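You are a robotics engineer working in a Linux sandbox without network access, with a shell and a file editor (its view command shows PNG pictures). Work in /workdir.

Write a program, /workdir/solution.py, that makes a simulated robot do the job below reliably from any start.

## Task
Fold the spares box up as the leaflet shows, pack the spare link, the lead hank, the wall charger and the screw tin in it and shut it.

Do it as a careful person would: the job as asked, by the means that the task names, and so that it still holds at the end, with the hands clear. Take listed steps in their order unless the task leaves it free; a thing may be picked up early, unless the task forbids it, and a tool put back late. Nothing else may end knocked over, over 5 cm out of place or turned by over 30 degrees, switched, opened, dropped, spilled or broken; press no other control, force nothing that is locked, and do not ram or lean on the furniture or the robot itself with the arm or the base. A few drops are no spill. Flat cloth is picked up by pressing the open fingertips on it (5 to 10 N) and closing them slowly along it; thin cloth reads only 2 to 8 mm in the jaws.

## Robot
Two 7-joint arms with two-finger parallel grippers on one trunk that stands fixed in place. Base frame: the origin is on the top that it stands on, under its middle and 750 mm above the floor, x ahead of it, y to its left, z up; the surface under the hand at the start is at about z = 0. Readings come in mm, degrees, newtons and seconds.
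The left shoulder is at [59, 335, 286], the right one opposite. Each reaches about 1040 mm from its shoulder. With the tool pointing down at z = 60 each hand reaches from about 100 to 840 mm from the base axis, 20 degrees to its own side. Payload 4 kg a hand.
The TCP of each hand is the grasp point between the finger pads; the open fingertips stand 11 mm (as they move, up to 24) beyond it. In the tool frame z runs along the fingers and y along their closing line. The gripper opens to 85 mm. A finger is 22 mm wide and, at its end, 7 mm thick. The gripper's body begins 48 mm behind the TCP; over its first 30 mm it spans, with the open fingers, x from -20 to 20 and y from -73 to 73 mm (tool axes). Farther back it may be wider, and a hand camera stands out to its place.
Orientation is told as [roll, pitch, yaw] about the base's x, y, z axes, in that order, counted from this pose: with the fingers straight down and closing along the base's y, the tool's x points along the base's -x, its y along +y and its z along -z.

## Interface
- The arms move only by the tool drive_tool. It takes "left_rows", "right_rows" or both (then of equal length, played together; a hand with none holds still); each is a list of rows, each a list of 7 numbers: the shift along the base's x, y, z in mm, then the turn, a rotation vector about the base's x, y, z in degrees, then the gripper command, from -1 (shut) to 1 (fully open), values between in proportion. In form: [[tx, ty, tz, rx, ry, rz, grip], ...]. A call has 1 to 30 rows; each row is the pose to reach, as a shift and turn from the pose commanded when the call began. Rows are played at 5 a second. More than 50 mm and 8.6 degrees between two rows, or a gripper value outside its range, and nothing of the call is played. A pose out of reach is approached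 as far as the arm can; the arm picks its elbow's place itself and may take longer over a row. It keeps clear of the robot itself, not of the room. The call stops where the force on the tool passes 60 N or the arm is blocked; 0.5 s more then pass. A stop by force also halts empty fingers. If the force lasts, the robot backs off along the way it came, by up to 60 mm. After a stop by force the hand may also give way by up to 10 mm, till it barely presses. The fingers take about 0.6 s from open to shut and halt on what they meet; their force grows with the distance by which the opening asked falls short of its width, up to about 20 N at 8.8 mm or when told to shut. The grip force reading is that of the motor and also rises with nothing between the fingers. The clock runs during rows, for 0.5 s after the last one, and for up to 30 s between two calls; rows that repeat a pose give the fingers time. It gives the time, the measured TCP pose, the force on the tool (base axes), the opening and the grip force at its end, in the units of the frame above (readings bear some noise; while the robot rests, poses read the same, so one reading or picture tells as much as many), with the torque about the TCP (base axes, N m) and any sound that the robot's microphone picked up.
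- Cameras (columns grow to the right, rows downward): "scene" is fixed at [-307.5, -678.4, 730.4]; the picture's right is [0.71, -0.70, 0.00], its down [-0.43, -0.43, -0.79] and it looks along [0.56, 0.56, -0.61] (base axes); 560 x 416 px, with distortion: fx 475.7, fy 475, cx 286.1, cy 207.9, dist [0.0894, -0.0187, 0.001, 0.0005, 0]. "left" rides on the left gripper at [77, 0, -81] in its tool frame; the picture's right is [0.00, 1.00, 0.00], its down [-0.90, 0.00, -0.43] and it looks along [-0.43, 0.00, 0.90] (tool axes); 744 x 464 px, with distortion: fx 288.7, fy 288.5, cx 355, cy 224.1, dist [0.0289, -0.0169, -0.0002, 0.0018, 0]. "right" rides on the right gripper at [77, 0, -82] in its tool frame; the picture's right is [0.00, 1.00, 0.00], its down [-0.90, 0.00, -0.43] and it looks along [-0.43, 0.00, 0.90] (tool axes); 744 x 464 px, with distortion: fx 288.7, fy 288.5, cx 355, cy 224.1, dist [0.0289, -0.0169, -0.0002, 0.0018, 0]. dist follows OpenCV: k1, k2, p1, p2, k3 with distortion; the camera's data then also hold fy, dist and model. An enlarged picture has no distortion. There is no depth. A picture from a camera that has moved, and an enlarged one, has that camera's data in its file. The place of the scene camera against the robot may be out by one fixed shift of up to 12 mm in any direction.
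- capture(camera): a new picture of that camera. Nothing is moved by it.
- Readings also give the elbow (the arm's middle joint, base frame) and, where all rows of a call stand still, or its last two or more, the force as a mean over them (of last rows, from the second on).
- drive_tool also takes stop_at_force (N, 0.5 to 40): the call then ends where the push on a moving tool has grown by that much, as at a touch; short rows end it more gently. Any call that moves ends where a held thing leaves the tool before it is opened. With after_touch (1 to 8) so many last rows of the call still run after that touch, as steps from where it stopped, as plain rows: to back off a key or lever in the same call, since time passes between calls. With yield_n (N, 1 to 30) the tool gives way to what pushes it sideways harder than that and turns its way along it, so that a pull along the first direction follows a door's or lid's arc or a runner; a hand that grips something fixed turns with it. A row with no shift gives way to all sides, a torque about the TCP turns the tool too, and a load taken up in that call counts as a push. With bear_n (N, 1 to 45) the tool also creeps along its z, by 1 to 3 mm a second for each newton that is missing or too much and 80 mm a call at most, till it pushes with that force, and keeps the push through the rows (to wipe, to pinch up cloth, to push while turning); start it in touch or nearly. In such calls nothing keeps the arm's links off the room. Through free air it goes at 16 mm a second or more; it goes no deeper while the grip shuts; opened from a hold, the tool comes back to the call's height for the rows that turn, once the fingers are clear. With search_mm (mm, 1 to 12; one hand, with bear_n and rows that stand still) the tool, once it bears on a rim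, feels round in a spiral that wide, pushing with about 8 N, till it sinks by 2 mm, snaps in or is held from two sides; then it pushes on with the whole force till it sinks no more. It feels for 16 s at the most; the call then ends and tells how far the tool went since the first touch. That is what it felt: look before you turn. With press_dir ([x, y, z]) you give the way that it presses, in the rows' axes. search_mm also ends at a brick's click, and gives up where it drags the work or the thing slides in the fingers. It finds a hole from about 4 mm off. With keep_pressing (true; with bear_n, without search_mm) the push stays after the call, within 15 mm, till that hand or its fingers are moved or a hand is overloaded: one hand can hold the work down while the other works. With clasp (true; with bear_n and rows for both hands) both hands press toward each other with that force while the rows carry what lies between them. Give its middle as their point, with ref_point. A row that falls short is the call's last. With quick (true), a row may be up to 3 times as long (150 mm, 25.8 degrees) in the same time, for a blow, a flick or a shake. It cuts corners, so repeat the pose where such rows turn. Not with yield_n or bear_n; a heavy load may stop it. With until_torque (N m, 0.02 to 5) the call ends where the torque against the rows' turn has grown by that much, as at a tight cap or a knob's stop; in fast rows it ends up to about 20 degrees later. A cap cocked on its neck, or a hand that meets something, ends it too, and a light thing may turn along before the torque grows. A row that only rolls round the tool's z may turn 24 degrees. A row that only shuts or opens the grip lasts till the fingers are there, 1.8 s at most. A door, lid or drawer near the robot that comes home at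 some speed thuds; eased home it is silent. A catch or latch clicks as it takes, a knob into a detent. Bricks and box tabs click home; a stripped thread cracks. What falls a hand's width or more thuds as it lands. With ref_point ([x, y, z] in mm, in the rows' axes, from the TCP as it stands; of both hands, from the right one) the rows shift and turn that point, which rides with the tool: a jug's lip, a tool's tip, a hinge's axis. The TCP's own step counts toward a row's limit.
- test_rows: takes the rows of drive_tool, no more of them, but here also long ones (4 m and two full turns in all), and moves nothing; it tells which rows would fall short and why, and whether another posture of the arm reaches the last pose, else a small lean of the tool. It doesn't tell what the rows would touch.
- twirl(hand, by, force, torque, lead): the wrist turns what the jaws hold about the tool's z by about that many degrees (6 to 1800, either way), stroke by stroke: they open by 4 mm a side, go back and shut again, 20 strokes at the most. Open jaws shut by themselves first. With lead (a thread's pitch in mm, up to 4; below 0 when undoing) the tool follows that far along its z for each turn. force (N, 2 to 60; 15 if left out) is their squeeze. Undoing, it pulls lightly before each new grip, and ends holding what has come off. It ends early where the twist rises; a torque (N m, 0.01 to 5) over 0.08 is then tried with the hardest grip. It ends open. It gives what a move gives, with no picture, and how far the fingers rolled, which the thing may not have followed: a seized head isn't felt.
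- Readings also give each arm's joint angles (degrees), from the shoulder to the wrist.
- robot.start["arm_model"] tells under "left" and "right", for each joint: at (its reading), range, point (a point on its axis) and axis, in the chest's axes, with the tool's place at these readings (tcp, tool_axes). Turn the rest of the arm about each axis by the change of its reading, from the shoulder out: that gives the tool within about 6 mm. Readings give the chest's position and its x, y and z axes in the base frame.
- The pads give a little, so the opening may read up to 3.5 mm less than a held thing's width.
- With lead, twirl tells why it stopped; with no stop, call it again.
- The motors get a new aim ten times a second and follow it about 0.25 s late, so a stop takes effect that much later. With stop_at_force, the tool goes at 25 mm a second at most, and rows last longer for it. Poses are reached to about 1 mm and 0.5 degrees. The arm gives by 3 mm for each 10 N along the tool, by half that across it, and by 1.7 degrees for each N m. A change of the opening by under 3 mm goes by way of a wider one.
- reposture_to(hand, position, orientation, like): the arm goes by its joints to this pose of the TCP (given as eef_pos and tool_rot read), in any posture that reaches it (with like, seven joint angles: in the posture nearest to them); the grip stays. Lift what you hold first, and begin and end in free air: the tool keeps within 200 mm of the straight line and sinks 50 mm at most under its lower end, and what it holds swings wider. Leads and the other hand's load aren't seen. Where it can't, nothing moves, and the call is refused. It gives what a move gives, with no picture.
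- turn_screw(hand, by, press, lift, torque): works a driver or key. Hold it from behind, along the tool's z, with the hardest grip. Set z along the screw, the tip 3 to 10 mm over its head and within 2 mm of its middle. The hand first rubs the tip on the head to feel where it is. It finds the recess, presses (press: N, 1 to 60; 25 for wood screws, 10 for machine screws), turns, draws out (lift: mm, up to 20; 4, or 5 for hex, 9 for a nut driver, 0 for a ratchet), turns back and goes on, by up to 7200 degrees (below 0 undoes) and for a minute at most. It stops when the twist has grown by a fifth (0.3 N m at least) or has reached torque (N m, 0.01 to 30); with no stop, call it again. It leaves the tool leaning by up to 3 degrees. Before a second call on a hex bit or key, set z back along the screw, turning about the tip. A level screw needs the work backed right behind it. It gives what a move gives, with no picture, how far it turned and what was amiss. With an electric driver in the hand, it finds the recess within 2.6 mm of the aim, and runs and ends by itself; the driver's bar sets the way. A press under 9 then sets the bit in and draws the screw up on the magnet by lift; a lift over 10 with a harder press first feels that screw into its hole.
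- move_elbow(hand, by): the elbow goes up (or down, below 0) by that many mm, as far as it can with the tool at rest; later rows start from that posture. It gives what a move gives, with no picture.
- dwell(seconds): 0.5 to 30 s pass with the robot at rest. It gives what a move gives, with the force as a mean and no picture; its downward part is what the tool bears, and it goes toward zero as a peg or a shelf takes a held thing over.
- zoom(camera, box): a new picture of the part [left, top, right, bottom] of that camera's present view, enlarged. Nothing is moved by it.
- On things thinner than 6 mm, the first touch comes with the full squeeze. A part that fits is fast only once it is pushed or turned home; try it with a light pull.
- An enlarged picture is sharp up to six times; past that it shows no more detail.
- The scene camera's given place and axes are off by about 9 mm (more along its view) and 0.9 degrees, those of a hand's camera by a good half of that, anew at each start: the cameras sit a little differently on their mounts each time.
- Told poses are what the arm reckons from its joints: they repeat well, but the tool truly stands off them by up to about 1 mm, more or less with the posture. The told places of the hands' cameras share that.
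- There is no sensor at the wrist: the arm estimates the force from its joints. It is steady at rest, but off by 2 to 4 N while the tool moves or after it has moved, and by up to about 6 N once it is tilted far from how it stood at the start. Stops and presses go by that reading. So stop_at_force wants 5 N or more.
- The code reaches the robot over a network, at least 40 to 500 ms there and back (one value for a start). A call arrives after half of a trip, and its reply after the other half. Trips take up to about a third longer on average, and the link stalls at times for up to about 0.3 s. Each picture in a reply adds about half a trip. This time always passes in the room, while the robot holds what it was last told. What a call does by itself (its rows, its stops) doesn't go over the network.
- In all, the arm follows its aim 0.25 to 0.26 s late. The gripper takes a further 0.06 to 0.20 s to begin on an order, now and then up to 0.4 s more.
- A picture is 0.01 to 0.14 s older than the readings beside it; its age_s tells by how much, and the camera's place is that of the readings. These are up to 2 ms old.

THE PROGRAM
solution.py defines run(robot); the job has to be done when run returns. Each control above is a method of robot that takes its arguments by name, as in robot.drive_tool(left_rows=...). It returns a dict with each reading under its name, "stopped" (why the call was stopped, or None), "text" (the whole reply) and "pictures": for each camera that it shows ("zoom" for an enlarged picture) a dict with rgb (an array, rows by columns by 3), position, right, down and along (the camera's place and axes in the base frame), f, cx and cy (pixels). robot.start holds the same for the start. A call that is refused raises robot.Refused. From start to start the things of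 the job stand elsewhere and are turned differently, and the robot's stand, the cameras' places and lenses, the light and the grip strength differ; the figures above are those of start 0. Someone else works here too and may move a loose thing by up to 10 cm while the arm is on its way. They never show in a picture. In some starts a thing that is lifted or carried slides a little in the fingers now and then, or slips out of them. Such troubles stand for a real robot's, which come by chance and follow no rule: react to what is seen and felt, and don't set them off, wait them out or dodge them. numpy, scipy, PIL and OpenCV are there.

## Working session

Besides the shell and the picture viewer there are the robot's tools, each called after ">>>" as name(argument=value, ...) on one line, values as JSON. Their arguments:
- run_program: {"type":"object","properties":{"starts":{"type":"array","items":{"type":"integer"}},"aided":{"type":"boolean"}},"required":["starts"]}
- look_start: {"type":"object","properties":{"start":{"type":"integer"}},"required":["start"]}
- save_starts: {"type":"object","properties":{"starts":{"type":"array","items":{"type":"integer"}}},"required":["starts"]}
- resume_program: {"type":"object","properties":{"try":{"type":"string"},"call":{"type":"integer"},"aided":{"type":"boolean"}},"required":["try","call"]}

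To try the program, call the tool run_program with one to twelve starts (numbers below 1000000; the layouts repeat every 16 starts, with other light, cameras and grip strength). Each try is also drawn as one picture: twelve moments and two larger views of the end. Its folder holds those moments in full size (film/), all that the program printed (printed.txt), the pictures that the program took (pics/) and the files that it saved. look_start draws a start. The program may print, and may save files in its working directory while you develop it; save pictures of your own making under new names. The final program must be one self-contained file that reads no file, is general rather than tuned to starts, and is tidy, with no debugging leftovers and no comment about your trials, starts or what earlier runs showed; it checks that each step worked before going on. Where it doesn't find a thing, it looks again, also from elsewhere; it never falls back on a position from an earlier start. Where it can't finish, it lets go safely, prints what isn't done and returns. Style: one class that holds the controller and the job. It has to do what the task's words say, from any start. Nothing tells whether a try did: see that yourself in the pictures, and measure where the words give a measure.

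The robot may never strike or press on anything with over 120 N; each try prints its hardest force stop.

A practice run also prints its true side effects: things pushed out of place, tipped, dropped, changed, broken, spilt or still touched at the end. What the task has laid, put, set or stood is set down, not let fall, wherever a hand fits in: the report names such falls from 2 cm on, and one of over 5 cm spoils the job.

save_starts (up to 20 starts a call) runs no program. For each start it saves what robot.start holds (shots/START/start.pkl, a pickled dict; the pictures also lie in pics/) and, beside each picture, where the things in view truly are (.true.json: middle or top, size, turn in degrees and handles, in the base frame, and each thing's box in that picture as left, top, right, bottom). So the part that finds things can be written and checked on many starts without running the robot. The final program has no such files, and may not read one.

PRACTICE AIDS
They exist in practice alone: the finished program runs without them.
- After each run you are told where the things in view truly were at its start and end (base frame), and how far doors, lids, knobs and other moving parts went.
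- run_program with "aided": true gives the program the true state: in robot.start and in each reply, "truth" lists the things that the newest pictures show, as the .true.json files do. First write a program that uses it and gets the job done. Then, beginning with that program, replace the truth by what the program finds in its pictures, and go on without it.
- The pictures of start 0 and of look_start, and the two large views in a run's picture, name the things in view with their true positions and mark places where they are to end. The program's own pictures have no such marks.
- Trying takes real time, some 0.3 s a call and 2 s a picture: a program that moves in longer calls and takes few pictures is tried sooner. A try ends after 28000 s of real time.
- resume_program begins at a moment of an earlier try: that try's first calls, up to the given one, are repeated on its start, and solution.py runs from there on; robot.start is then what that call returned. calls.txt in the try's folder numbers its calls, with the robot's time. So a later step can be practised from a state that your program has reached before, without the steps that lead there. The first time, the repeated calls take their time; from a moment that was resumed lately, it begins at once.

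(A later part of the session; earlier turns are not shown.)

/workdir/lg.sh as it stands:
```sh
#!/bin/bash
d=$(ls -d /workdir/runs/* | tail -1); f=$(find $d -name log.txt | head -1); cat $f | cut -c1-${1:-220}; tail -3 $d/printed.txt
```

```bash
cd /workdir; ./lg.sh 230 | grep -v swing
```

```text
270 0 21 x 108.0 my room [-15.] [-15.] 0 (row 19: the arm would meet the robot's body; short by 5.0 mm and 0.0 degrees; no clear posture reaches the last pose from here)
270 0 40 x 92.0 my room [-24.] [-24.] 0 (row 23: the arm would meet the robot's body; short by 7.0 mm and 0.0 degrees; no clear posture reaches the last pose from here)
270 40 21 x 100.0 my room [-9.1] [-7.5] 0 (row 21: the arm would meet the robot's body; short by 5.0 mm and 0.0 degrees; no clear posture reaches the last pose from here)
270 40 40 x 84.0 my room [-12.3] [-10.] 0 (row 25: the arm would meet the robot's body; short by 4.0 mm and 0.0 degrees; no clear posture reaches the last pose from here)
270 63 21 x 72.0 my room [-22.] [-22.] s; no clear posture reaches the last pose from here; it does with the tool turned by [0.0, 15.0, 0.0] degrees about the base axes)
270 63 40 free; my room [-5.]
90 0 21 x 108.0 my room [-15.] [-15.] 0 (row 19: the arm would meet the robot's body; short by 5.0 mm and 0.0 degrees; no clear posture reaches the last pose from here)
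90 0 40 x 92.0 my room [-24.] [-24.] 0 (row 23: the arm would meet the robot's body; short by 6.0 mm and 0.0 degrees; no clear posture reaches the last pose from here)
90 40 21 x 100.0 my room [-7.5] [-7.5] 0 (row 21: the arm would meet the robot's body; short by 5.0 mm and 0.0 degrees; no clear posture reaches the last pose from here)
90 40 40 x 84.0 my room [-10.] [-10.] 0 (row 25: the arm would meet the robot's body; short by 4.0 mm and 0.0 degrees; no clear posture reaches the last pose from here)
90 63 21 x 72.0 my room [-18.] [-18.] s; no clear posture reaches the last pose from here; it does with the tool turned by [0.0, 15.0, 0.0] degrees about the base axes)
90 63 40 free; my room [1.]
0 0 21 x 104.0 my room [-18.5] [-18.5]  no clear posture reaches the last pose from here; it does with the tool turned by [-21.0, 21.0, 0.0] degrees about the base axes)
0 0 40 x 100.0 my room [-19.3] [-19.3]  no clear posture reaches the last pose from here; it does with the tool turned by [-21.0, 21.0, 0.0] degrees about the base axes)
0 40 21 x 72.0 my room [-25.] [-25.]  no clear posture reaches the last pose from here; it does with the tool turned by [-11.0, 11.0, 0.0] degrees about the base axes)
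0 40 40 x 68.0 my room [-25.] [-25.] 0 (row 29: the arm would meet the robot's body; short by 4.0 mm and 0.0 degrees; no clear posture reaches the last pose from here)
0 63 21 free; my room [-15.]
0 63 40 free; my room [-15.]
180 0 21 x 68.0 my room [-25.] [-25.]  no clear posture reaches the last pose from here; it does with the tool turned by [-11.0, 11.0, 0.0] degrees about the base axes)
180 0 40 x 64.0 my room [-25.] [-25.]  no clear posture reaches the last pose from here; it does with the tool turned by [-11.0, 11.0, 0.0] degrees about the base axes)
180 40 21 x 64.0 my room [-25.] [-25.]  no clear posture reaches the last pose from here; it does with the tool turned by [-11.0, 11.0, 0.0] degrees about the base axes)
180 40 40 free; my room [-25.]
180 63 21 free; my room [-15.]
180 63 40 free; my room [-15.]
pair 0 65 0 y -15.0 my gap [-27.] room [42.6] ; no clear posture reaches the last pose from here; it does with the tool turned by [11.0, 11.0, 0.0] degrees about the base axes)
pair 0 65 -7 y 10.0 my gap [-43.7] room [42.1] ; no clear posture reaches the last pose from here; it does with the tool turned by [11.0, 11.0, 1.0] degrees about the base axes)
pair 0 140 0 y -15.0 my gap [-35.1] room [54.] ; no clear posture reaches the last pose from here; it does with the tool turned by [21.0, 21.0, 0.0] degrees about the base axes)
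pair 0 140 -7 y 0.0 my gap [-37.] room [52.4] s; no clear posture reaches the last pose from here; it does with the tool turned by [15.0, 0.0, 0.0] degrees about the base axes)
pair -90 65 0 y -15.0 my gap [-54.6] room [59.5] s; no clear posture reaches the last pose from here; it does with the tool turned by [0.0, 30.0, 0.0] degrees about the base axes)
pair -90 65 -7 y 10.0 my gap [-45.5] room [59.3] s; no clear posture reaches the last pose from here; it does with the tool turned by [0.0, 30.0, 4.0] degrees about the base axes)
pair -90 140 0 y -70.0 my gap [-21.] room [89.5] , 30 (row 13: the arm would meet the other arm; short by 6.0 mm and 0.0 degrees; no clear posture reaches the last pose from here)
pair -90 140 -7 y -60.0 my gap [-18.6] room [67.5] , 30 (row 15: the arm would meet the other arm; short by 3.0 mm and 0.0 degrees; no clear posture reaches the last pose from here)
pair -180 65 0 y -15.0 my gap [-27.] room [71.9] s; no clear posture reaches the last pose from here; it does with the tool turned by [15.0, 0.0, 0.0] degrees about the base axes)
pair -180 65 -7 y 15.0 my gap [-44.6] room [71.6] s; no clear posture reaches the last pose from here; it does with the tool turned by [15.0, 0.0, 0.0] degrees about the base axes)
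pair -180 140 0 y -15.0 my gap [-35.1] room [97.] s; no clear posture reaches the last pose from here; it does with the tool turned by [30.0, 0.0, 0.0] degrees about the base axes)
pair -180 140 -7 y 0.0 my gap [-37.] room [98.6] s; no clear posture reaches the last pose from here; it does with the tool turned by [15.0, 0.0, 0.0] degrees about the base axes)
pair -270 65 0 y -30.0 my gap [-33.6] room [8.] ; no clear posture reaches the last pose from here; it does with the tool turned by [11.0, 11.0, 0.0] degrees about the base axes)
pair -270 65 -7 y -130.0 my gap [76.7] room [-17.]  no clear posture reaches the last pose from here; it does with the tool turned by [0.0, -15.0, -2.0] degrees about the base axes)
pair -270 140 0 y -30.0 my gap [-18.] room [8.] s; no clear posture reaches the last pose from here; it does with the tool turned by [30.0, 0.0, 0.0] degrees about the base axes)
pair -270 140 -7 y -15.0 my gap [-23.] room [9.8] ; no clear posture reaches the last pose from here; it does with the tool turned by [21.0, 21.0, 3.0] degrees about the base axes)
```

```bash
cd /workdir && ls && ls src dev && wc -l src/* && cat mk2.sh lg.sh && cat src/a_head.py
```

```text
dev
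fake.py
lg.sh
mk.sh
mk2.sh
mon.py
off.py
pics
runs
shots
solution.py
src
src_bak1
start0
dev:
arm.py
base.py
ctl.py
ctl2.py
e1.py
e10.py
e11.py
e12.py
e13.py
e14.py
e15.py
e2.py
e3.py
e4.py
e5.py
e6.py
e7.py
e8.py
e9.py
ops.py
ops2.py
shots.py
true_local.json
true_pose.json

src:
a_head.py
b_model.py
c_ctl.py
d_ops.py
e_things.py
g_job.py
t1.py
t2.py
t3.py
t4.py
t5.py
t6.py
t7.py
t8.py
t9.py
z_dev.py
  256 src/a_head.py
   48 src/b_model.py
  338 src/c_ctl.py
  177 src/d_ops.py
  107 src/e_things.py
   97 src/g_job.py
    8 src/t1.py
   11 src/t2.py
    7 src/t3.py
    2 src/t4.py
   26 src/t5.py
    8 src/t6.py
   14 src/t7.py
   16 src/t8.py
   10 src/t9.py
  129 src/z_dev.py
 1254 total
#!/bin/bash
cd /workdir/src; cat [a-y]_*.py z_dev.py "$@" > ../solution.py; python3 -m pyflakes ../solution.py 2>/dev/null | head
#!/bin/bash
d=$(ls -d /workdir/runs/* | tail -1); f=$(find $d -name log.txt | head -1); cat $f | cut -c1-${1:-220}; tail -3 $d/printed.txt
"""Fold the spares box from its flat blank, pack it and shut it.

Lengths are in mm, angles in degrees. The box frame has its origin under the middle of the
floor, u toward the lid and v to the left of that; a box pose is (x, y, direction of u).
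A hand pose is (x, y, z, yaw, lean_x, lean_y, opening), where the lean tells how far the wrist
tilts toward x and y.
"""
import itertools
from collections import namedtuple

import cv2
import numpy as np
from scipy.optimize import least_squares
from scipy.spatial.transform import Rotation

HANDS = ('left', 'right')
SIGN = {'left': 1, 'right': -1}
OTHER = {'left': 'right', 'right': 'left'}
TOOL_DOWN = np.diag([-1.0, 1.0, -1.0])
SHOULDER = np.array([60.0, 330.0, 286.0])   # the left one; the right arm mirrors the left in all
UPPER_ARM, FOREARM = 421.0, 314.5
WRIST_BACK = 309.5          # from the TCP to the middle of the wrist
JOINT_LIMITS = np.array([175, 126, 175, 180, 175, 117, 175])
LEAST_REACH = 248           # the arm cannot bring its wrist nearer to its shoulder
YAW_RANGE = (12, 343)       # of the left hand, counted from the way that its arm points
STIFFNESS = 3.0             # N for each mm that the hand is kept from going down
TRAVEL_Z = 140
HOME = (210, 190, 330, 0, 12, 0, 0)     # where the left hand waits and looks at the box; the right one mirrors it
PARKS = (HOME, (300, 300, 350, 30, 0, 0, 0), (300, 400, 400, 55, 0, 0, 0))   # farther out of the other's way

# The blank: where its creases lie and how wide its panels are.
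CARD = 3.0
END = 66.6                  # floor middle to the front and back creases
SIDE = 96.45                # floor middle to the side creases
EAR = 63.2                  # floor middle to the ear creases
WALL = 38.0
LID = 123.0
WING, WING_WIDTH = 92.0, 28.0
FLAP_WIDTH = 29.6
FRONT_WIDTH = 79.7          # front wall, wall top and inner wall together
RIM = 41.0                  # height of the finished walls

# The things to pack, in their order: size, and pose in the box.
THINGS = {
    'spare link': ((109, 19, 16), (35, -25, 90)),
    'lead hank': ((92, 33, 22), (1.5, 53, 0)),
    'wall charger': ((44, 34, 22), (-13, -52, 90)),
    'screw tin': ((35, 35, 18), (-13, 2, 90)),
}
CARRY_Z = 48                # the underside of a carried thing just clears the walls

# A piece of two-handed work, in the box frame: ways to do it (each a cost and a list of strokes),
# poses in which the other hand may hold the box down, balls that the moving card sweeps through,
# and what both hands do after the strokes.
Work = namedtuple('Work', 'ways holds swept then', defaults=((), None))


class Trouble(Exception):
    """A step could not be done as meant."""


class Slipped(Trouble):
    """What the hand carried has left it."""


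def sin(a):
    return np.sin(np.radians(a))


def cos(a):
    return np.cos(np.radians(a))


def wrap(a, period=360):
    return (a + period / 2) % period - period / 2


def turn(vector):
    """Matrix of a rotation vector, or matrices of many."""
    return Rotation.from_rotvec(np.radians(vector)).as_matrix()


def spin(points, a):
    """Plane points turned about the origin."""
    return np.asarray(points, float) @ np.array([[cos(a), sin(a)], [-sin(a), cos(a)]])


def to_base(points, frame):
    """Points (plane or spatial) of a frame (x, y, angle) in the base frame."""
    points = np.array(points, float)
    points[..., :2] = spin(points[..., :2], frame[2]) + frame[:2]
    return points


def from_base(points, frame):
    return spin(np.asarray(points, float)[..., :2] - frame[:2], -frame[2])


def tool_axes(poses):
    poses = np.asarray(poses, float)
    zero = np.zeros(poses.shape[:-1])
    lean = turn(np.stack([-poses[..., 5], poses[..., 4], zero], -1))
    return lean @ turn(np.stack([zero, zero, poses[..., 3]], -1)) @ TOOL_DOWN


def tip_length(opening):
    """How far the fingertips stand beyond the TCP."""
    return np.sqrt(57.5 ** 2 - (opening / 2 - 5.6) ** 2) - 33.1


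def tip_pose(tip, yaw, lean=(0, 0), opening=0, pad=(0, 0)):
    """The pose with the middle of the fingertips at tip, or the pad that lies toward pad."""
    pose = np.array([0, 0, 0, yaw, *lean, opening], float)
    axes = tool_axes(pose)
    offset = np.sign(axes[:2, 1] @ pad) * opening / 2
    pose[:3] = np.asarray(tip) - axes @ [0, offset, tip_length(opening)]
    return pose


def holds_at(spots, yaws=range(0, 360, 45), leans=(0, -8, 8, -16, 16)):
    """Poses with the shut fingertips on any of the spots."""
    return np.array([tip_pose(spot, yaw, lean) for spot in spots for yaw in yaws
                     for lean in itertools.product(leans, (0, -8, 8, -16, 16))])


def placed(hand, poses, frame):
    """Poses of a frame in the base frame, their yaw wound into the hand's range."""
    poses = to_base(poses, frame)
    poses[..., 4:6] = spin(poses[..., 4:6], frame[2])
    middle = SIGN[hand] * (np.mean(YAW_RANGE) - 55)
    poses[..., 3] = middle + wrap(poses[..., 3] + frame[2] - middle)
    return poses


def changed(pose, **values):
    pose = np.array(pose, float)
    for name, value in values.items():
        pose[('x', 'y', 'z', 'yaw', 'lean_x', 'lean_y', 'opening').index(name)] = value
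    return pose


def in_steps(start, poses, step=35.0):
    """Rows along the poses, none too long or too sharply turned."""
    rows = []
    for pose in np.asarray(poses, float):
        change = pose - start
        count = int(max(np.linalg.norm(change[:3]) / step, np.linalg.norm(change[3:6]) / 7.5) - 1e-6) + 1
        rows += [np.append(start[:6] + change[:6] * k / count, pose[6]) for k in range(1, count + 1)]
        start = pose
    return np.array(rows)


def hand_balls(poses, axes=None):
    """Balls (x, y, z, radius) that enclose the hand, its camera and the wrist at each pose."""
    poses = np.atleast_2d(np.asarray(poses, float))
    axes = tool_axes(poses) if axes is None else axes
    opening = poses[:, 6]
    share, tip = opening / 85, tip_length(opening)
    balls = [(0, 0, -105, 40), (0, 0, -145, 46), (0, 0, -190, 47), (0, 0, -235, 47), (0, 0, -280, 48),
             (0, 0, -320, 52), (-40, 0, -85, 22), (-40, 0, -108, 22), (80, 0, -93, 24), (52, 0, -108, 12)]
    for side in (1, -1):
        balls += [(0, side * (opening / 2 + 4), tip - 11, 11), (0, side * (opening / 2 + 4), tip - 30, 12),
                  (0, side * 15, -65, 25), (55, side * 25, -160, 28),
                  (0, side * (20 + 42 * share), -22 - 18 * share, 15),
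                  (0, side * (36 + 26 * share), -42 - 19 * share, 15),
                  (0, side * (52 + 10 * share), -62 - 20 * share, 15)]
    balls = np.stack([np.stack(np.broadcast_arrays(*ball, opening)[:4], -1) for ball in balls], 1)
    balls[..., :3] = poses[:, None, :3] + np.einsum('nij,nkj->nki', axes, balls[..., :3])
    return balls


def gaps(balls, others):
    """For each set of balls, its least distance from any of the others."""
    others = others.reshape(-1, 4)
    flat = balls.reshape(-1, 4)
    square = (flat[:, :3] ** 2).sum(1)[:, None] + (others[:, :3] ** 2).sum(1) - 2 * flat[:, :3] @ others[:, :3].T
    apart = (np.sqrt(np.maximum(square, 0)) - others[:, 3]).min(1) - flat[:, 3]
    return apart.reshape(balls.shape[:-1]).min(-1)


def wrists(poses):
    return poses[..., :3] - WRIST_BACK * tool_axes(poses)[..., 2]


def arm_line(hand, poses):
    """From the shoulder to the wrist, for the right arm mirrored."""
    return wrists(poses) * [1, SIGN[hand], 1] - SHOULDER


def posture(hand, pose):
    """Joint angles for a pose that keep the elbow up, a little outward, and no joint near its end."""
    line = arm_line(hand, pose)
    span = np.linalg.norm(line)
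    bend = np.degrees(np.arccos(np.clip((span ** 2 - UPPER_ARM ** 2 - FOREARM ** 2) / (2 * UPPER_ARM * FOREARM), -1, 1)))
    slope = np.degrees(np.arccos(line[2] / span) - np.arctan2(FOREARM * sin(bend), UPPER_ARM + FOREARM * cos(bend)))
    heading = np.degrees(np.arctan2(line[1], line[0]))
    tool = tool_axes(pose * [1, 1, 1, SIGN[hand], 1, SIGN[hand], 1]) @ turn([0, 0, 180])
    options = []
    for swivel in np.array([4, 10, 16, 22, 30, 40]) * np.clip(slope / 25 - 0.3, 0, 1):
        upper = turn(-swivel * line / span) @ turn([0, 0, heading]) @ turn([0, slope, 0])
        shoulder = Rotation.from_matrix(upper).as_euler('ZYZ', degrees=True) * [-1, 1, 1] if swivel else (-heading, slope, 0)
        wrist = Rotation.from_matrix((upper @ turn([0, bend, 0])).T @ tool).as_euler('ZYZ', degrees=True)
        for wrist in (wrist, wrap(wrist * [1, -1, 1] + [180, 0, 180])):
            joints = np.array([*shoulder, bend, *wrist])
            margin = min((JOINT_LIMITS - np.abs(joints)).min(), 30)
            options.append((margin - 0.5 * abs(swivel - 16) - 0.15 * abs(joints[4]), joints))
    return max(options, key=lambda option: option[0])[1]


def swing_balls(hand, start, goal, joints):
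    """Balls that enclose hand and forearm while the joints go from one pose's angles to another's."""
    joints = np.linspace(*joints, 24)
    mirror = np.array([1, SIGN[hand], 1])
    upper = Rotation.from_euler('ZYZ', joints[:, :3] * [-1, 1, 1], degrees=True)
    fore = upper * Rotation.from_euler('Y', joints[:, 3:4], degrees=True)
    axes = (fore * Rotation.from_euler('ZYZ', joints[:, 4:] + [0, 0, 180], degrees=True)).as_matrix() * np.outer(mirror, mirror)
    elbow = (SHOULDER + upper.apply([0, 0, UPPER_ARM])) * mirror
    wrist = elbow + fore.apply([0, 0, FOREARM]) * mirror
    poses = np.linspace(start, goal, len(joints))
    tcp = wrist + WRIST_BACK * axes[:, :, 2]
    error = np.linspace(start[:3] - tcp[0], goal[:3] - tcp[-1], len(joints))     # the links are a little offset
    poses[:, :3] = tcp + error
    forearm = np.linspace(elbow, wrist + error, 7, axis=1)
    return np.concatenate([hand_balls(poses, axes), np.insert(forearm, 3, 46, axis=2)], axis=1)


def from_stand(points):
    """How far points lie from the robot's stand: its foot, bracket and leaning pole, and the arms' bases."""
    x, y, z = np.moveaxis(points[..., :3], -1, 0)
    return np.min([np.hypot(np.maximum(np.hypot(x, y) - 40, 0), np.maximum(z - 90, 0)),
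                   np.linalg.norm(np.maximum([np.abs(x + 10) - 86, np.abs(y) - 25, np.abs(z - 96) - 12], 0), axis=0),
                   np.hypot(x + np.maximum(z - 105, 0) / 6, y) - 20,
                   np.hypot(np.hypot(x - SHOULDER[0], np.abs(y) - SHOULDER[1]), np.maximum(z - 300, 0)) - 52], axis=0)


def outside(points, frame, size):
    """How far plane points lie outside a rectangle about a frame's origin (below 0 inside)."""
    over = np.abs(from_base(points, frame)) - np.asarray(size[:2]) / 2
    return np.linalg.norm(np.maximum(over, 0), axis=-1) + np.minimum(over.max(-1), 0)


def along_outline(corners, step):
    """Points along a closed outline."""
    corners = np.asarray(corners, float)
    return np.vstack([np.linspace(a, b, int(np.linalg.norm(b - a) / step) + 1, endpoint=False)
                      for a, b in zip(corners, np.roll(corners, -1, 0))])


def mirrored(half):
    return [*half, *[(u, -v) for u, v in half[::-1]]]


def thing_balls(name, pose, bottom=0):
    length, width, height = THINGS[name][0]
    along = np.linspace(-1, 1, 2 + length // 25) * (length - width) / 2
    return np.array([(*to_base([u, 0], pose), bottom + height / 2, width / 2 + 2) for u in along])
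```

```bash
cd /workdir && cat src/b_model.py src/c_ctl.py
```

```text
# Each crease: the crease that carries it, a point on it and the way from it to its panel, and
# that panel's outline; all as on the flat blank. The floor is carried by nothing.
FLOOR = mirrored([(-END, 97), (END, 97)])
CREASES = {
    'front wall': (None, (-END, 0), (-1, 0), mirrored([(-104.5, 97.3), (-END, 97.3)])),
    'wall top': ('front wall', (-104.5, 0), (-1, 0), mirrored([(-111.1, 92.7), (-104.5, 92.7)])),
    'inner wall': ('wall top', (-111.1, 0), (-1, 0), mirrored([(-146.3, 90), (-111.1, 92.7)])),
    'back wall': (None, (END, 0), (1, 0), mirrored([(END, 97.3), (104.5, 97.3)])),
    'lid': ('back wall', (104.5, 0), (1, 0), mirrored([(104.5, WING), (227.5, WING)])),
    'lid flap': ('lid', (227.5, 0), (1, 0), mirrored([(227.5, 87), (257.1, 80)])),
}
for _name, _side in (('left', 1), ('right', -1)):
    for _part, _parent, _point, _out, _outline in (
            ('side', None, (0, SIDE), (0, 1), [(-EAR, SIDE), (-EAR, 134.7), (EAR, 134.7), (EAR, SIDE)]),
            ('front ear', _name + ' side', (-EAR, 0), (-1, 0), [(-EAR, 99), (-112, 99), (-112, 122), (-92.5, 132.5), (-EAR, 132.5)]),
            ('back ear', _name + ' side', (EAR, 0), (1, 0), [(EAR, 100), (EAR, 133), (89.5, 133), (109, 123.5), (109, 100)]),
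            ('lid wing', 'lid', (0, WING), (0, 1), [(111, WING), (144, 120), (209, 120), (220, WING)])):
        CREASES[f'{_name} {_part}'] = (_parent, *[np.multiply(p, (1, _side)) for p in (_point, _out, _outline)])

LEAFLET = (193.0, 420.0, 268.0)     # it stands like a tent: width, length of its ridge, height


def ear_name(side, end):
    return f"{'left' if side > 0 else 'right'} {'back' if end > 0 else 'front'} ear"


def from_leaflet(points, leaflet):
    """How far points lie from the standing leaflet."""
    width, length, height = LEAFLET
    across, along = np.moveaxis(np.abs(from_base(points, leaflet)), -1, 0)
    slope = ((across - width / 2) * height + points[..., 2] * width / 2) / np.hypot(height, width / 2)
    over = np.stack([np.maximum(slope, points[..., 2] - height), along - length / 2], -1)
    return np.linalg.norm(np.maximum(over, 0), axis=-1) + np.minimum(over.max(-1), 0)


def panels(angles, depth=CARD / 2):
    """The panels' outlines in the box frame with the creases at these angles, at a depth in the card."""
    frames = {None: (np.eye(3), np.zeros(3))}
    outlines = [np.column_stack([FLOOR, [depth] * len(FLOOR)])]
    for name, (parent, point, out, outline) in CREASES.items():
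        axes, origin = frames[parent]
        point = np.array([*point, CARD / 2])
        bend = turn(np.multiply((out[1], -out[0], 0), angles[name]))
        frames[name] = axes, origin = axes @ bend, origin + axes @ (point - bend @ point)
        outlines.append(np.column_stack([outline, [depth] * len(outline)]) @ axes.T + origin)
    return outlines


class BoxJob:
    """The controller of both arms and the job that it does."""

    def __init__(self, robot):
        self.robot = robot
        self.state = robot.start
        self.aim = {}                   # the pose last commanded to each hand
        for hand in HANDS:
            self.aim[hand] = np.array([0, 0, 0, 0, 0, 0, min(self.state[hand + '_gripper_width'], 85.0)])
            self.aim[hand] = self.measured(hand)
        self.heard = ''
        self.box = None                 # pose of the box
        self.angles = dict.fromkeys(CREASES, 0.0)
        self.things = {}                # pose of each thing that lies on the table
        self.leaflet = None
        self.wall_x = self.edge_x = np.inf
        self.unsure = set()             # creases that were worked on since they were last seen
        self.packed = []
        self.load = None                # the hand that carries something

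    # ------------------------------------------------------------------ moving the arms

    def measured(self, hand):
        axes = Rotation.from_euler('xyz', self.state[hand + '_tool_rot'], degrees=True).as_matrix()
        up = axes[:, 2]
        lean = np.degrees(np.arccos(np.clip(up[2], -1, 1))) * up[:2] / max(np.linalg.norm(up[:2]), 1e-9)
        level = turn([lean[1], -lean[0], 0]) @ axes
        last = self.aim[hand]
        yaw = last[3] + wrap(np.degrees(np.arctan2(level[1, 0], level[0, 0])) - last[3])
        return np.array([*self.state[hand + '_eef_pos'], yaw, *lean, last[6]])

    def rows(self, hand, poses):
        start = self.aim[hand]
        turns = Rotation.from_matrix(tool_axes(poses) @ tool_axes(start).T).as_rotvec(degrees=True)
        return np.column_stack([poses[:, :3] - start[:3], turns, poses[:, 6] / 42.5 - 1]).tolist()

    def go(self, hand, poses, step=35.0, carrying=False, **options):
        """Lead a hand along the poses. True if a touch that was asked for has ended the move."""
        path = in_steps(self.aim[hand], poses, step)
        other, kept = OTHER[hand], self.aim[OTHER[hand]]
        while len(path):
            part = path[:20]
            rows = {hand + '_rows': self.rows(hand, part)}
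            if self.aim[other] is not kept:
                rows[other + '_rows'] = self.rows(other, np.tile(kept, (len(part), 1)))
            self.state = self.robot.drive_tool(**rows, **options)
            text, stopped = self.state['text'], self.state['stopped']
            self.heard += ' '.join(line for line in text.splitlines() if line.startswith('heard'))
            if not stopped and 'short by' not in text:
                self.aim[hand], self.aim[other], path = part[-1], kept, path[20:]
                continue
            self.aim[hand] = self.measured(hand)
            if not stopped:
                raise Trouble(f'the {hand} arm cannot reach its pose')
            self.aim[other] = self.measured(other)
            if 'held thing left' in stopped:
                if carrying:
                    raise Slipped(f'the {hand} hand has lost what it held')
                row = int(stopped.split('row ')[1].split()[0])
                self.aim[hand][6] = part[row - 1, 6]
                path = in_steps(self.aim[hand], path[row - 1:], step)
            elif 'stop_at_force' in options:
                return True
            else:
                raise Trouble(stopped)
        return False

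    def free_room(self, balls):
        """For each set of balls, its least distance from the robot's stand, the wall or the leaflet."""
        room = np.minimum(from_stand(balls), self.wall_x - balls[..., 0])
        if self.leaflet is not None:
            room = np.minimum(room, from_leaflet(balls, self.leaflet))
        return (room - balls[..., 3]).min(-1)

    def room(self, hand, poses, balls=None):
        """For each pose, the least room round the hand or before the end of the arm's range."""
        poses = np.atleast_2d(poses)
        line = arm_line(hand, poses)
        yaw = SIGN[hand] * poses[:, 3] - np.degrees(np.arctan2(line[:, 1], line[:, 0]))
        return np.min([self.free_room(hand_balls(poses) if balls is None else balls),
                       np.linalg.norm(line, axis=1) - LEAST_REACH, yaw - YAW_RANGE[0], YAW_RANGE[1] - yaw], axis=0)

    def arm_balls(self, hand):
        """Balls that enclose a whole arm as it stands."""
        joints = [SHOULDER * [1, SIGN[hand], 1], np.array(self.state[hand + '_elbow']), wrists(self.aim[hand])]
        links = np.vstack([np.linspace(a, b, 9) for a, b in zip(joints, joints[1:])])
        return np.vstack([hand_balls(self.aim[hand])[0], np.column_stack([links, np.full(len(links), 50)])])

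    def card_balls(self, above):
        """Balls along the edges of the card, as far as it stands above a height, in the box frame."""
        points = np.vstack([along_outline(panel, 12) for panel in panels(self.angles)])
        points = np.vstack([points[points[:, 2] > above], [0, 0, -1000]])
        return np.column_stack([points, np.full(len(points), 6)])

    def box_balls(self, above):
        return to_base(self.card_balls(above), self.box)

    def clearance(self, hand, poses, others):
        """The least room along a route, some more balls counted."""
        path = in_steps(poses[0], poses, 25)
        balls = hand_balls(path)
        return min(self.room(hand, path, balls).min(), gaps(balls, np.vstack(others)).min())

    @staticmethod
    def home(hand, place=HOME):
        return np.array(place, float) * [1, SIGN[hand], 1, SIGN[hand], 1, SIGN[hand], 1]

    def routes(self, hand, start, goal):
        """Routes by the joints between two poses in free air, those with room first."""
        others = np.vstack([self.arm_balls(OTHER[hand]), *([] if self.box is None else [self.box_balls(5)])])

        def least_room(balls):
            return min(self.free_room(balls).min(), gaps(balls, others).min())

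        enough = min(least_room(hand_balls([start, goal])), 16) - 3
        stops = [None, *itertools.product((250, 170, 330), SIGN[hand] * np.array([110, 200, 20, -80]))]
        tight = []
        for stop, rise, sink in itertools.product(stops, (0, 240, 340), (0, 240, 340)):
            up, over = changed(start, z=max(rise, start[2])), changed(goal, z=max(sink, goal[2]))
            poses = [start, up, *([changed(pose, x=stop[0], y=stop[1]) for pose in (up, over)] if stop else []), over, goal]
            poses = [start] + [pose for last, pose in zip(poses, poses[1:]) if np.abs(pose - last)[:6].max() > 1]
            joints = [self.state[hand + '_joint angles']] + [posture(hand, pose) for pose in poses[1:]]
            room = min((least_room(swing_balls(hand, *poses[k:k + 2], joints[k:k + 2])) for k in range(len(poses) - 1)), default=enough)
            if room >= enough:
                yield poses[1:]
            elif room > min(enough, 0) - 5:
                tight.append((room, poses[1:]))
        yield from (poses for _, poses in sorted(tight, key=lambda route: -route[0]))

    def travel(self, hand, goal):
        """Go straight up, across by the joints, so that the elbow keeps its place, and straight down."""
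        if np.abs(self.aim[hand] - goal).max() < 2:
            return
        if self.aim[hand][2] < TRAVEL_Z - 1:
            up = changed(self.aim[hand], z=TRAVEL_Z)
            self.go(hand, [up, changed(up, opening=goal[6])], 45)
        over = changed(goal, z=max(goal[2], TRAVEL_Z))
        for _ in range(4):
            for route in itertools.islice(self.routes(hand, self.aim[hand], over), 6):
                if not route or self.swing(hand, route[0]):
                    break
            else:
                raise Trouble(f'the {hand} hand has no free way')
            if all(self.swing(hand, pose) for pose in route[1:]):
                return np.abs(self.aim[hand] - goal).max() > 0.1 and self.go(hand, [over, goal], 45)
        raise Trouble(f'the {hand} hand has no free way')

    def swing(self, hand, pose):
        """Go to a pose by the joints. False if the robot will not."""
        orientation = Rotation.from_matrix(tool_axes(pose) @ TOOL_DOWN).as_euler('xyz', degrees=True)
        try:
            self.state = self.robot.reposture_to(hand=hand, position=pose[:3].tolist(), orientation=orientation.tolist(),
                                                 like=posture(hand, pose).tolist())
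        except self.robot.Refused:
            return False
        self.aim[hand] = changed(pose, opening=self.aim[hand][6])
        if self.state['stopped']:
            self.aim = {each: self.measured(each) for each in HANDS}
            raise Trouble(self.state['stopped'])
        return True

    def go_home(self, *hands):
        for hand in hands or HANDS:
            self.travel(hand, self.home(hand))

    def make_way(self, hand, path):
        """Take the other hand out of the way of this one's path."""
        balls = hand_balls([*path, *[changed(pose, z=TRAVEL_Z) for pose in path]])
        places = [self.home(OTHER[hand], place) for place in PARKS]
        self.travel(OTHER[hand], max(places, key=lambda place: min(gaps(hand_balls(place), balls).min(), 40)))

    # ------------------------------------------------------------------ working on the box

    def footprint(self):
        """Points round the card as it now stands, in the box frame."""
        corners = np.vstack([panel[:, :2] for panel in panels(self.angles)])
        return along_outline(cv2.convexHull(corners.astype(np.float32))[:, 0], 12)

    def box_room(self, footprint, box):
        points = to_base(footprint, box)
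        room = self.wall_x - points[:, 0].max()
        if self.leaflet is not None:
            room = min(room, outside(points, self.leaflet, LEAFLET).min())
        return room

    def choices(self, work):
        """Each way to do the work with all its poses, and the holds that stay out of its way."""
        hold_balls = hand_balls(work.holds)
        card = self.card_balls(work.holds[:, 2].min() - 17)
        clear = gaps(hold_balls, np.vstack([card, *work.swept])) > -1
        holds, hold_balls = work.holds[clear], hold_balls[clear]
        choices = []
        for cost, strokes in work.ways:
            poses = np.vstack(strokes)
            poses = np.vstack([poses, *[changed(poses[k], z=max(z, poses[k, 2])) for k in (0, -1) for z in (90, 170)]])
            poses = poses[np.unique(np.round(poses / 9), axis=0, return_index=True)[1]]
            apart = gaps(hold_balls, hand_balls(poses))
            push = strokes[0][-1][:2] - strokes[0][0][:2]
            lever = np.abs((holds[:, :2] - strokes[0][0][:2]) @ spin(push, 90)) / np.linalg.norm(push)
            costs = cost + 0.4 * np.hypot(holds[:, 4], holds[:, 5]) + 0.15 * lever
            keep = apart > 5
            if keep.any():
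                choices.append((costs[keep], strokes, poses, holds[keep], hold_balls[keep], apart[keep]))
        return choices

    def cast(self, choices, box, margin):
        """The best (hand, strokes, hold) with the box at this pose, or None."""
        best, top = None, -np.inf
        for costs, strokes, poses, holds, hold_balls, apart in choices:
            for hand in HANDS:
                path = placed(hand, poses, box)
                room = self.room(hand, path).min()
                if room < margin:
                    continue
                held = placed(OTHER[hand], holds, box)
                own_side = (SIGN[hand] * wrists(path)[:, 1]).min() - SIGN[hand] * wrists(held)[:, 1] - 40
                rooms = np.min([self.room(OTHER[hand], held, to_base(hold_balls, box)), apart + 3, own_side], axis=0)
                scores = np.minimum(np.minimum(rooms, room), 14) - costs + 0.15 * min(SIGN[hand] * path[0, 1], 0)
                scores -= 0.01 * (np.abs(held[:, 3]) + abs(path[0, 3]))
                scores[rooms < margin] = -np.inf
                if scores.max() > top:
                    best, top = (hand, strokes, holds[scores.argmax()]), scores.max()
        return best

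    def stage_for(self, choices, wanted):
        """The box pose nearest to the wanted one at which the work can be done."""
        footprint = self.footprint()
        shifts = np.array(list(itertools.product(range(-100, 101, 10), range(-80, 91, 10), (0, -8, 8))), float)
        for shift in shifts[np.argsort(np.linalg.norm(shifts * [1, 1, 3], axis=1), kind='stable')]:
            box = wanted + shift
            if self.box_room(footprint, box) >= 8 and self.cast(choices, box, 8):
                return box
        raise Trouble('there is no room to work on the box')

    def set_up(self, work, wanted):
        """Bring the box to where the work can be done and clear the table round it."""
        choices = self.choices(work)
        for _ in range(4):
            cast = abs(wrap(self.box[2] - wanted[2])) < 90 and self.cast(choices, self.box, 2)
            if not cast:
                self.move_box(self.stage_for(choices, wanted))
            elif not self.clear_table([self.box], hand_balls(placed(cast[0], np.vstack(cast[1]), self.box))):
                return cast
            self.see_box()
        raise Trouble('the box does not come to rest where it can be worked on')

    def perform(self, work, wanted):
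        """One hand holds the box down while the other makes the strokes."""
        hand, strokes, hold = self.set_up(work, wanted)
        holder = OTHER[hand]
        hold = placed(holder, hold, self.box)
        self.travel(holder, changed(hold, z=hold[2] + 100))
        self.check_box(holder)
        self.press(holder, hold, 34)
        self.travel(hand, placed(hand, strokes[0][0], self.box))
        box, anchor = self.box, self.measured(holder)[:2]
        for stroke in strokes:
            self.go(hand, placed(hand, stroke, self.box))
            self.box = box + np.append(self.measured(holder)[:2] - anchor, 0)     # it slides with the holder
        if work.then:
            work.then(hand, holder)
        self.go_home(hand, holder)

    def press(self, hand, pose, force):
        """Come down on what lies under the fingertips at this pose and bear on it."""
        self.go(hand, [changed(pose, z=pose[2] + dz) for dz in (20, 10, 3, -2, -7)])
        missing = force - self.state[hand + '_wrist_force'][2]
        self.go(hand, [changed(pose, z=pose[2] - 7 - np.clip(missing / STIFFNESS, -3, 9))])

    def move_box(self, goal):
        """Pinch a raised side and slide the box; to turn it round, lift it over the things."""
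        swing = wrap(goal[2] - self.box[2])
        raised = [side for side, name in ((1, 'left side'), (-1, 'right side')) if self.angles[name] > 55]
        if not raised:
            return self.drag_box(goal)
        lift = 36 if abs(swing) > 90 else 0
        best, top = None, -np.inf
        for swing in ([swing, swing - 360 * np.sign(swing)] if lift else [swing]):
            boxes = self.box_path(goal, swing)
            for hand, side, u, yaw, lean in itertools.product(HANDS, raised, (35, 0, -30), (0, 180), (0, 10, -10)):
                grip = tip_pose([u, side * SIDE, 12], yaw, (lean, 0))
                path = np.array([placed(hand, grip, box) for box in boxes])
                path[:, 3] = path[0, 3] + boxes[:, 2] - boxes[0, 2]
                room = self.room(hand, [changed(pose, opening=36) for pose in path]).min()
                score = min(room, 20) - 0.4 * abs(lean) - 0.05 * abs(u - 35)
                if room > 0 and score > top:
                    best, top = (hand, grip, side, boxes, path), score
        if best is None:
            raise Trouble('no hand can move the box')
        hand, grip, side, boxes, path = best
        if self.clear_table(boxes[-1:] if lift else boxes):
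            return
        lean_out = 12 * cos(self.angles['left side' if side > 0 else 'right side'])

        def astride(pose, box, opening):
            shift = spin([0, side * (opening / 12 + lean_out / 2)], box[2])
            return changed(pose, x=pose[0] + shift[0], y=pose[1] + shift[1], opening=opening)

        self.make_way(hand, path)
        self.travel(hand, changed(astride(path[0], boxes[0], 36), z=path[0, 2] + 100))
        self.check_box(hand)
        self.go(hand, [astride(path[0], boxes[0], 36)])
        self.go(hand, [astride(path[0], boxes[0], 18), path[0], path[0], path[0]])
        width = self.state[hand + '_gripper_width']
        if not 0.5 < width < 7:
            self.go(hand, [changed(path[0], opening=36)])
            self.go_home(hand)
            raise Trouble('the hand has missed the side of the box')
        path[:, 2] += lift
        end = changed(path[-1], z=path[-1, 2] - lift)
        self.go(hand, [*path, end], 15, carrying=True)
        self.box = np.array(goal, float)
        self.go(hand, [astride(end, goal, 18), astride(end, goal, 36), astride(end, goal, 36)])
        self.go_home(hand)

    def box_path(self, goal, swing):
        """Box poses on the way to the goal. A long swing is made first, away from the post."""
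        end = self.box[2] + swing
        keys = [self.box, *([(*self.box[:2], end)] if abs(swing) > 90 else []), (*goal[:2], end)]
        return np.vstack([np.linspace(a, b, int(np.abs(np.subtract(b, a)).max() / 6) + 2) for a, b in zip(keys, keys[1:])])

    def drag_box(self, goal):
        """Press both fingertips on the flat blank and slide it."""
        goal = np.array([*goal[:2], self.box[2] + np.clip(wrap(goal[2] - self.box[2]), -10, 10)])
        boxes = self.box_path(goal, goal[2] - self.box[2])
        if self.clear_table(boxes):
            return
        options = [(hand, np.array([placed(hand, tip_pose([u, 0, CARD - 4], yaw, opening=60), box) for box in boxes]))
                   for hand in HANDS for u in (45, 0) for yaw in (0, 180)]
        hand, path = max(options, key=lambda option: min(self.room(*option).min(), 20))
        self.make_way(hand, path)
        self.travel(hand, changed(path[0], z=path[0, 2] + 100))
        self.check_box(hand)
        self.go(hand, [*[changed(path[0], z=path[0, 2] + dz) for dz in (20, 10, 4)], *path])
        self.box = goal
        self.go_home(hand)
```

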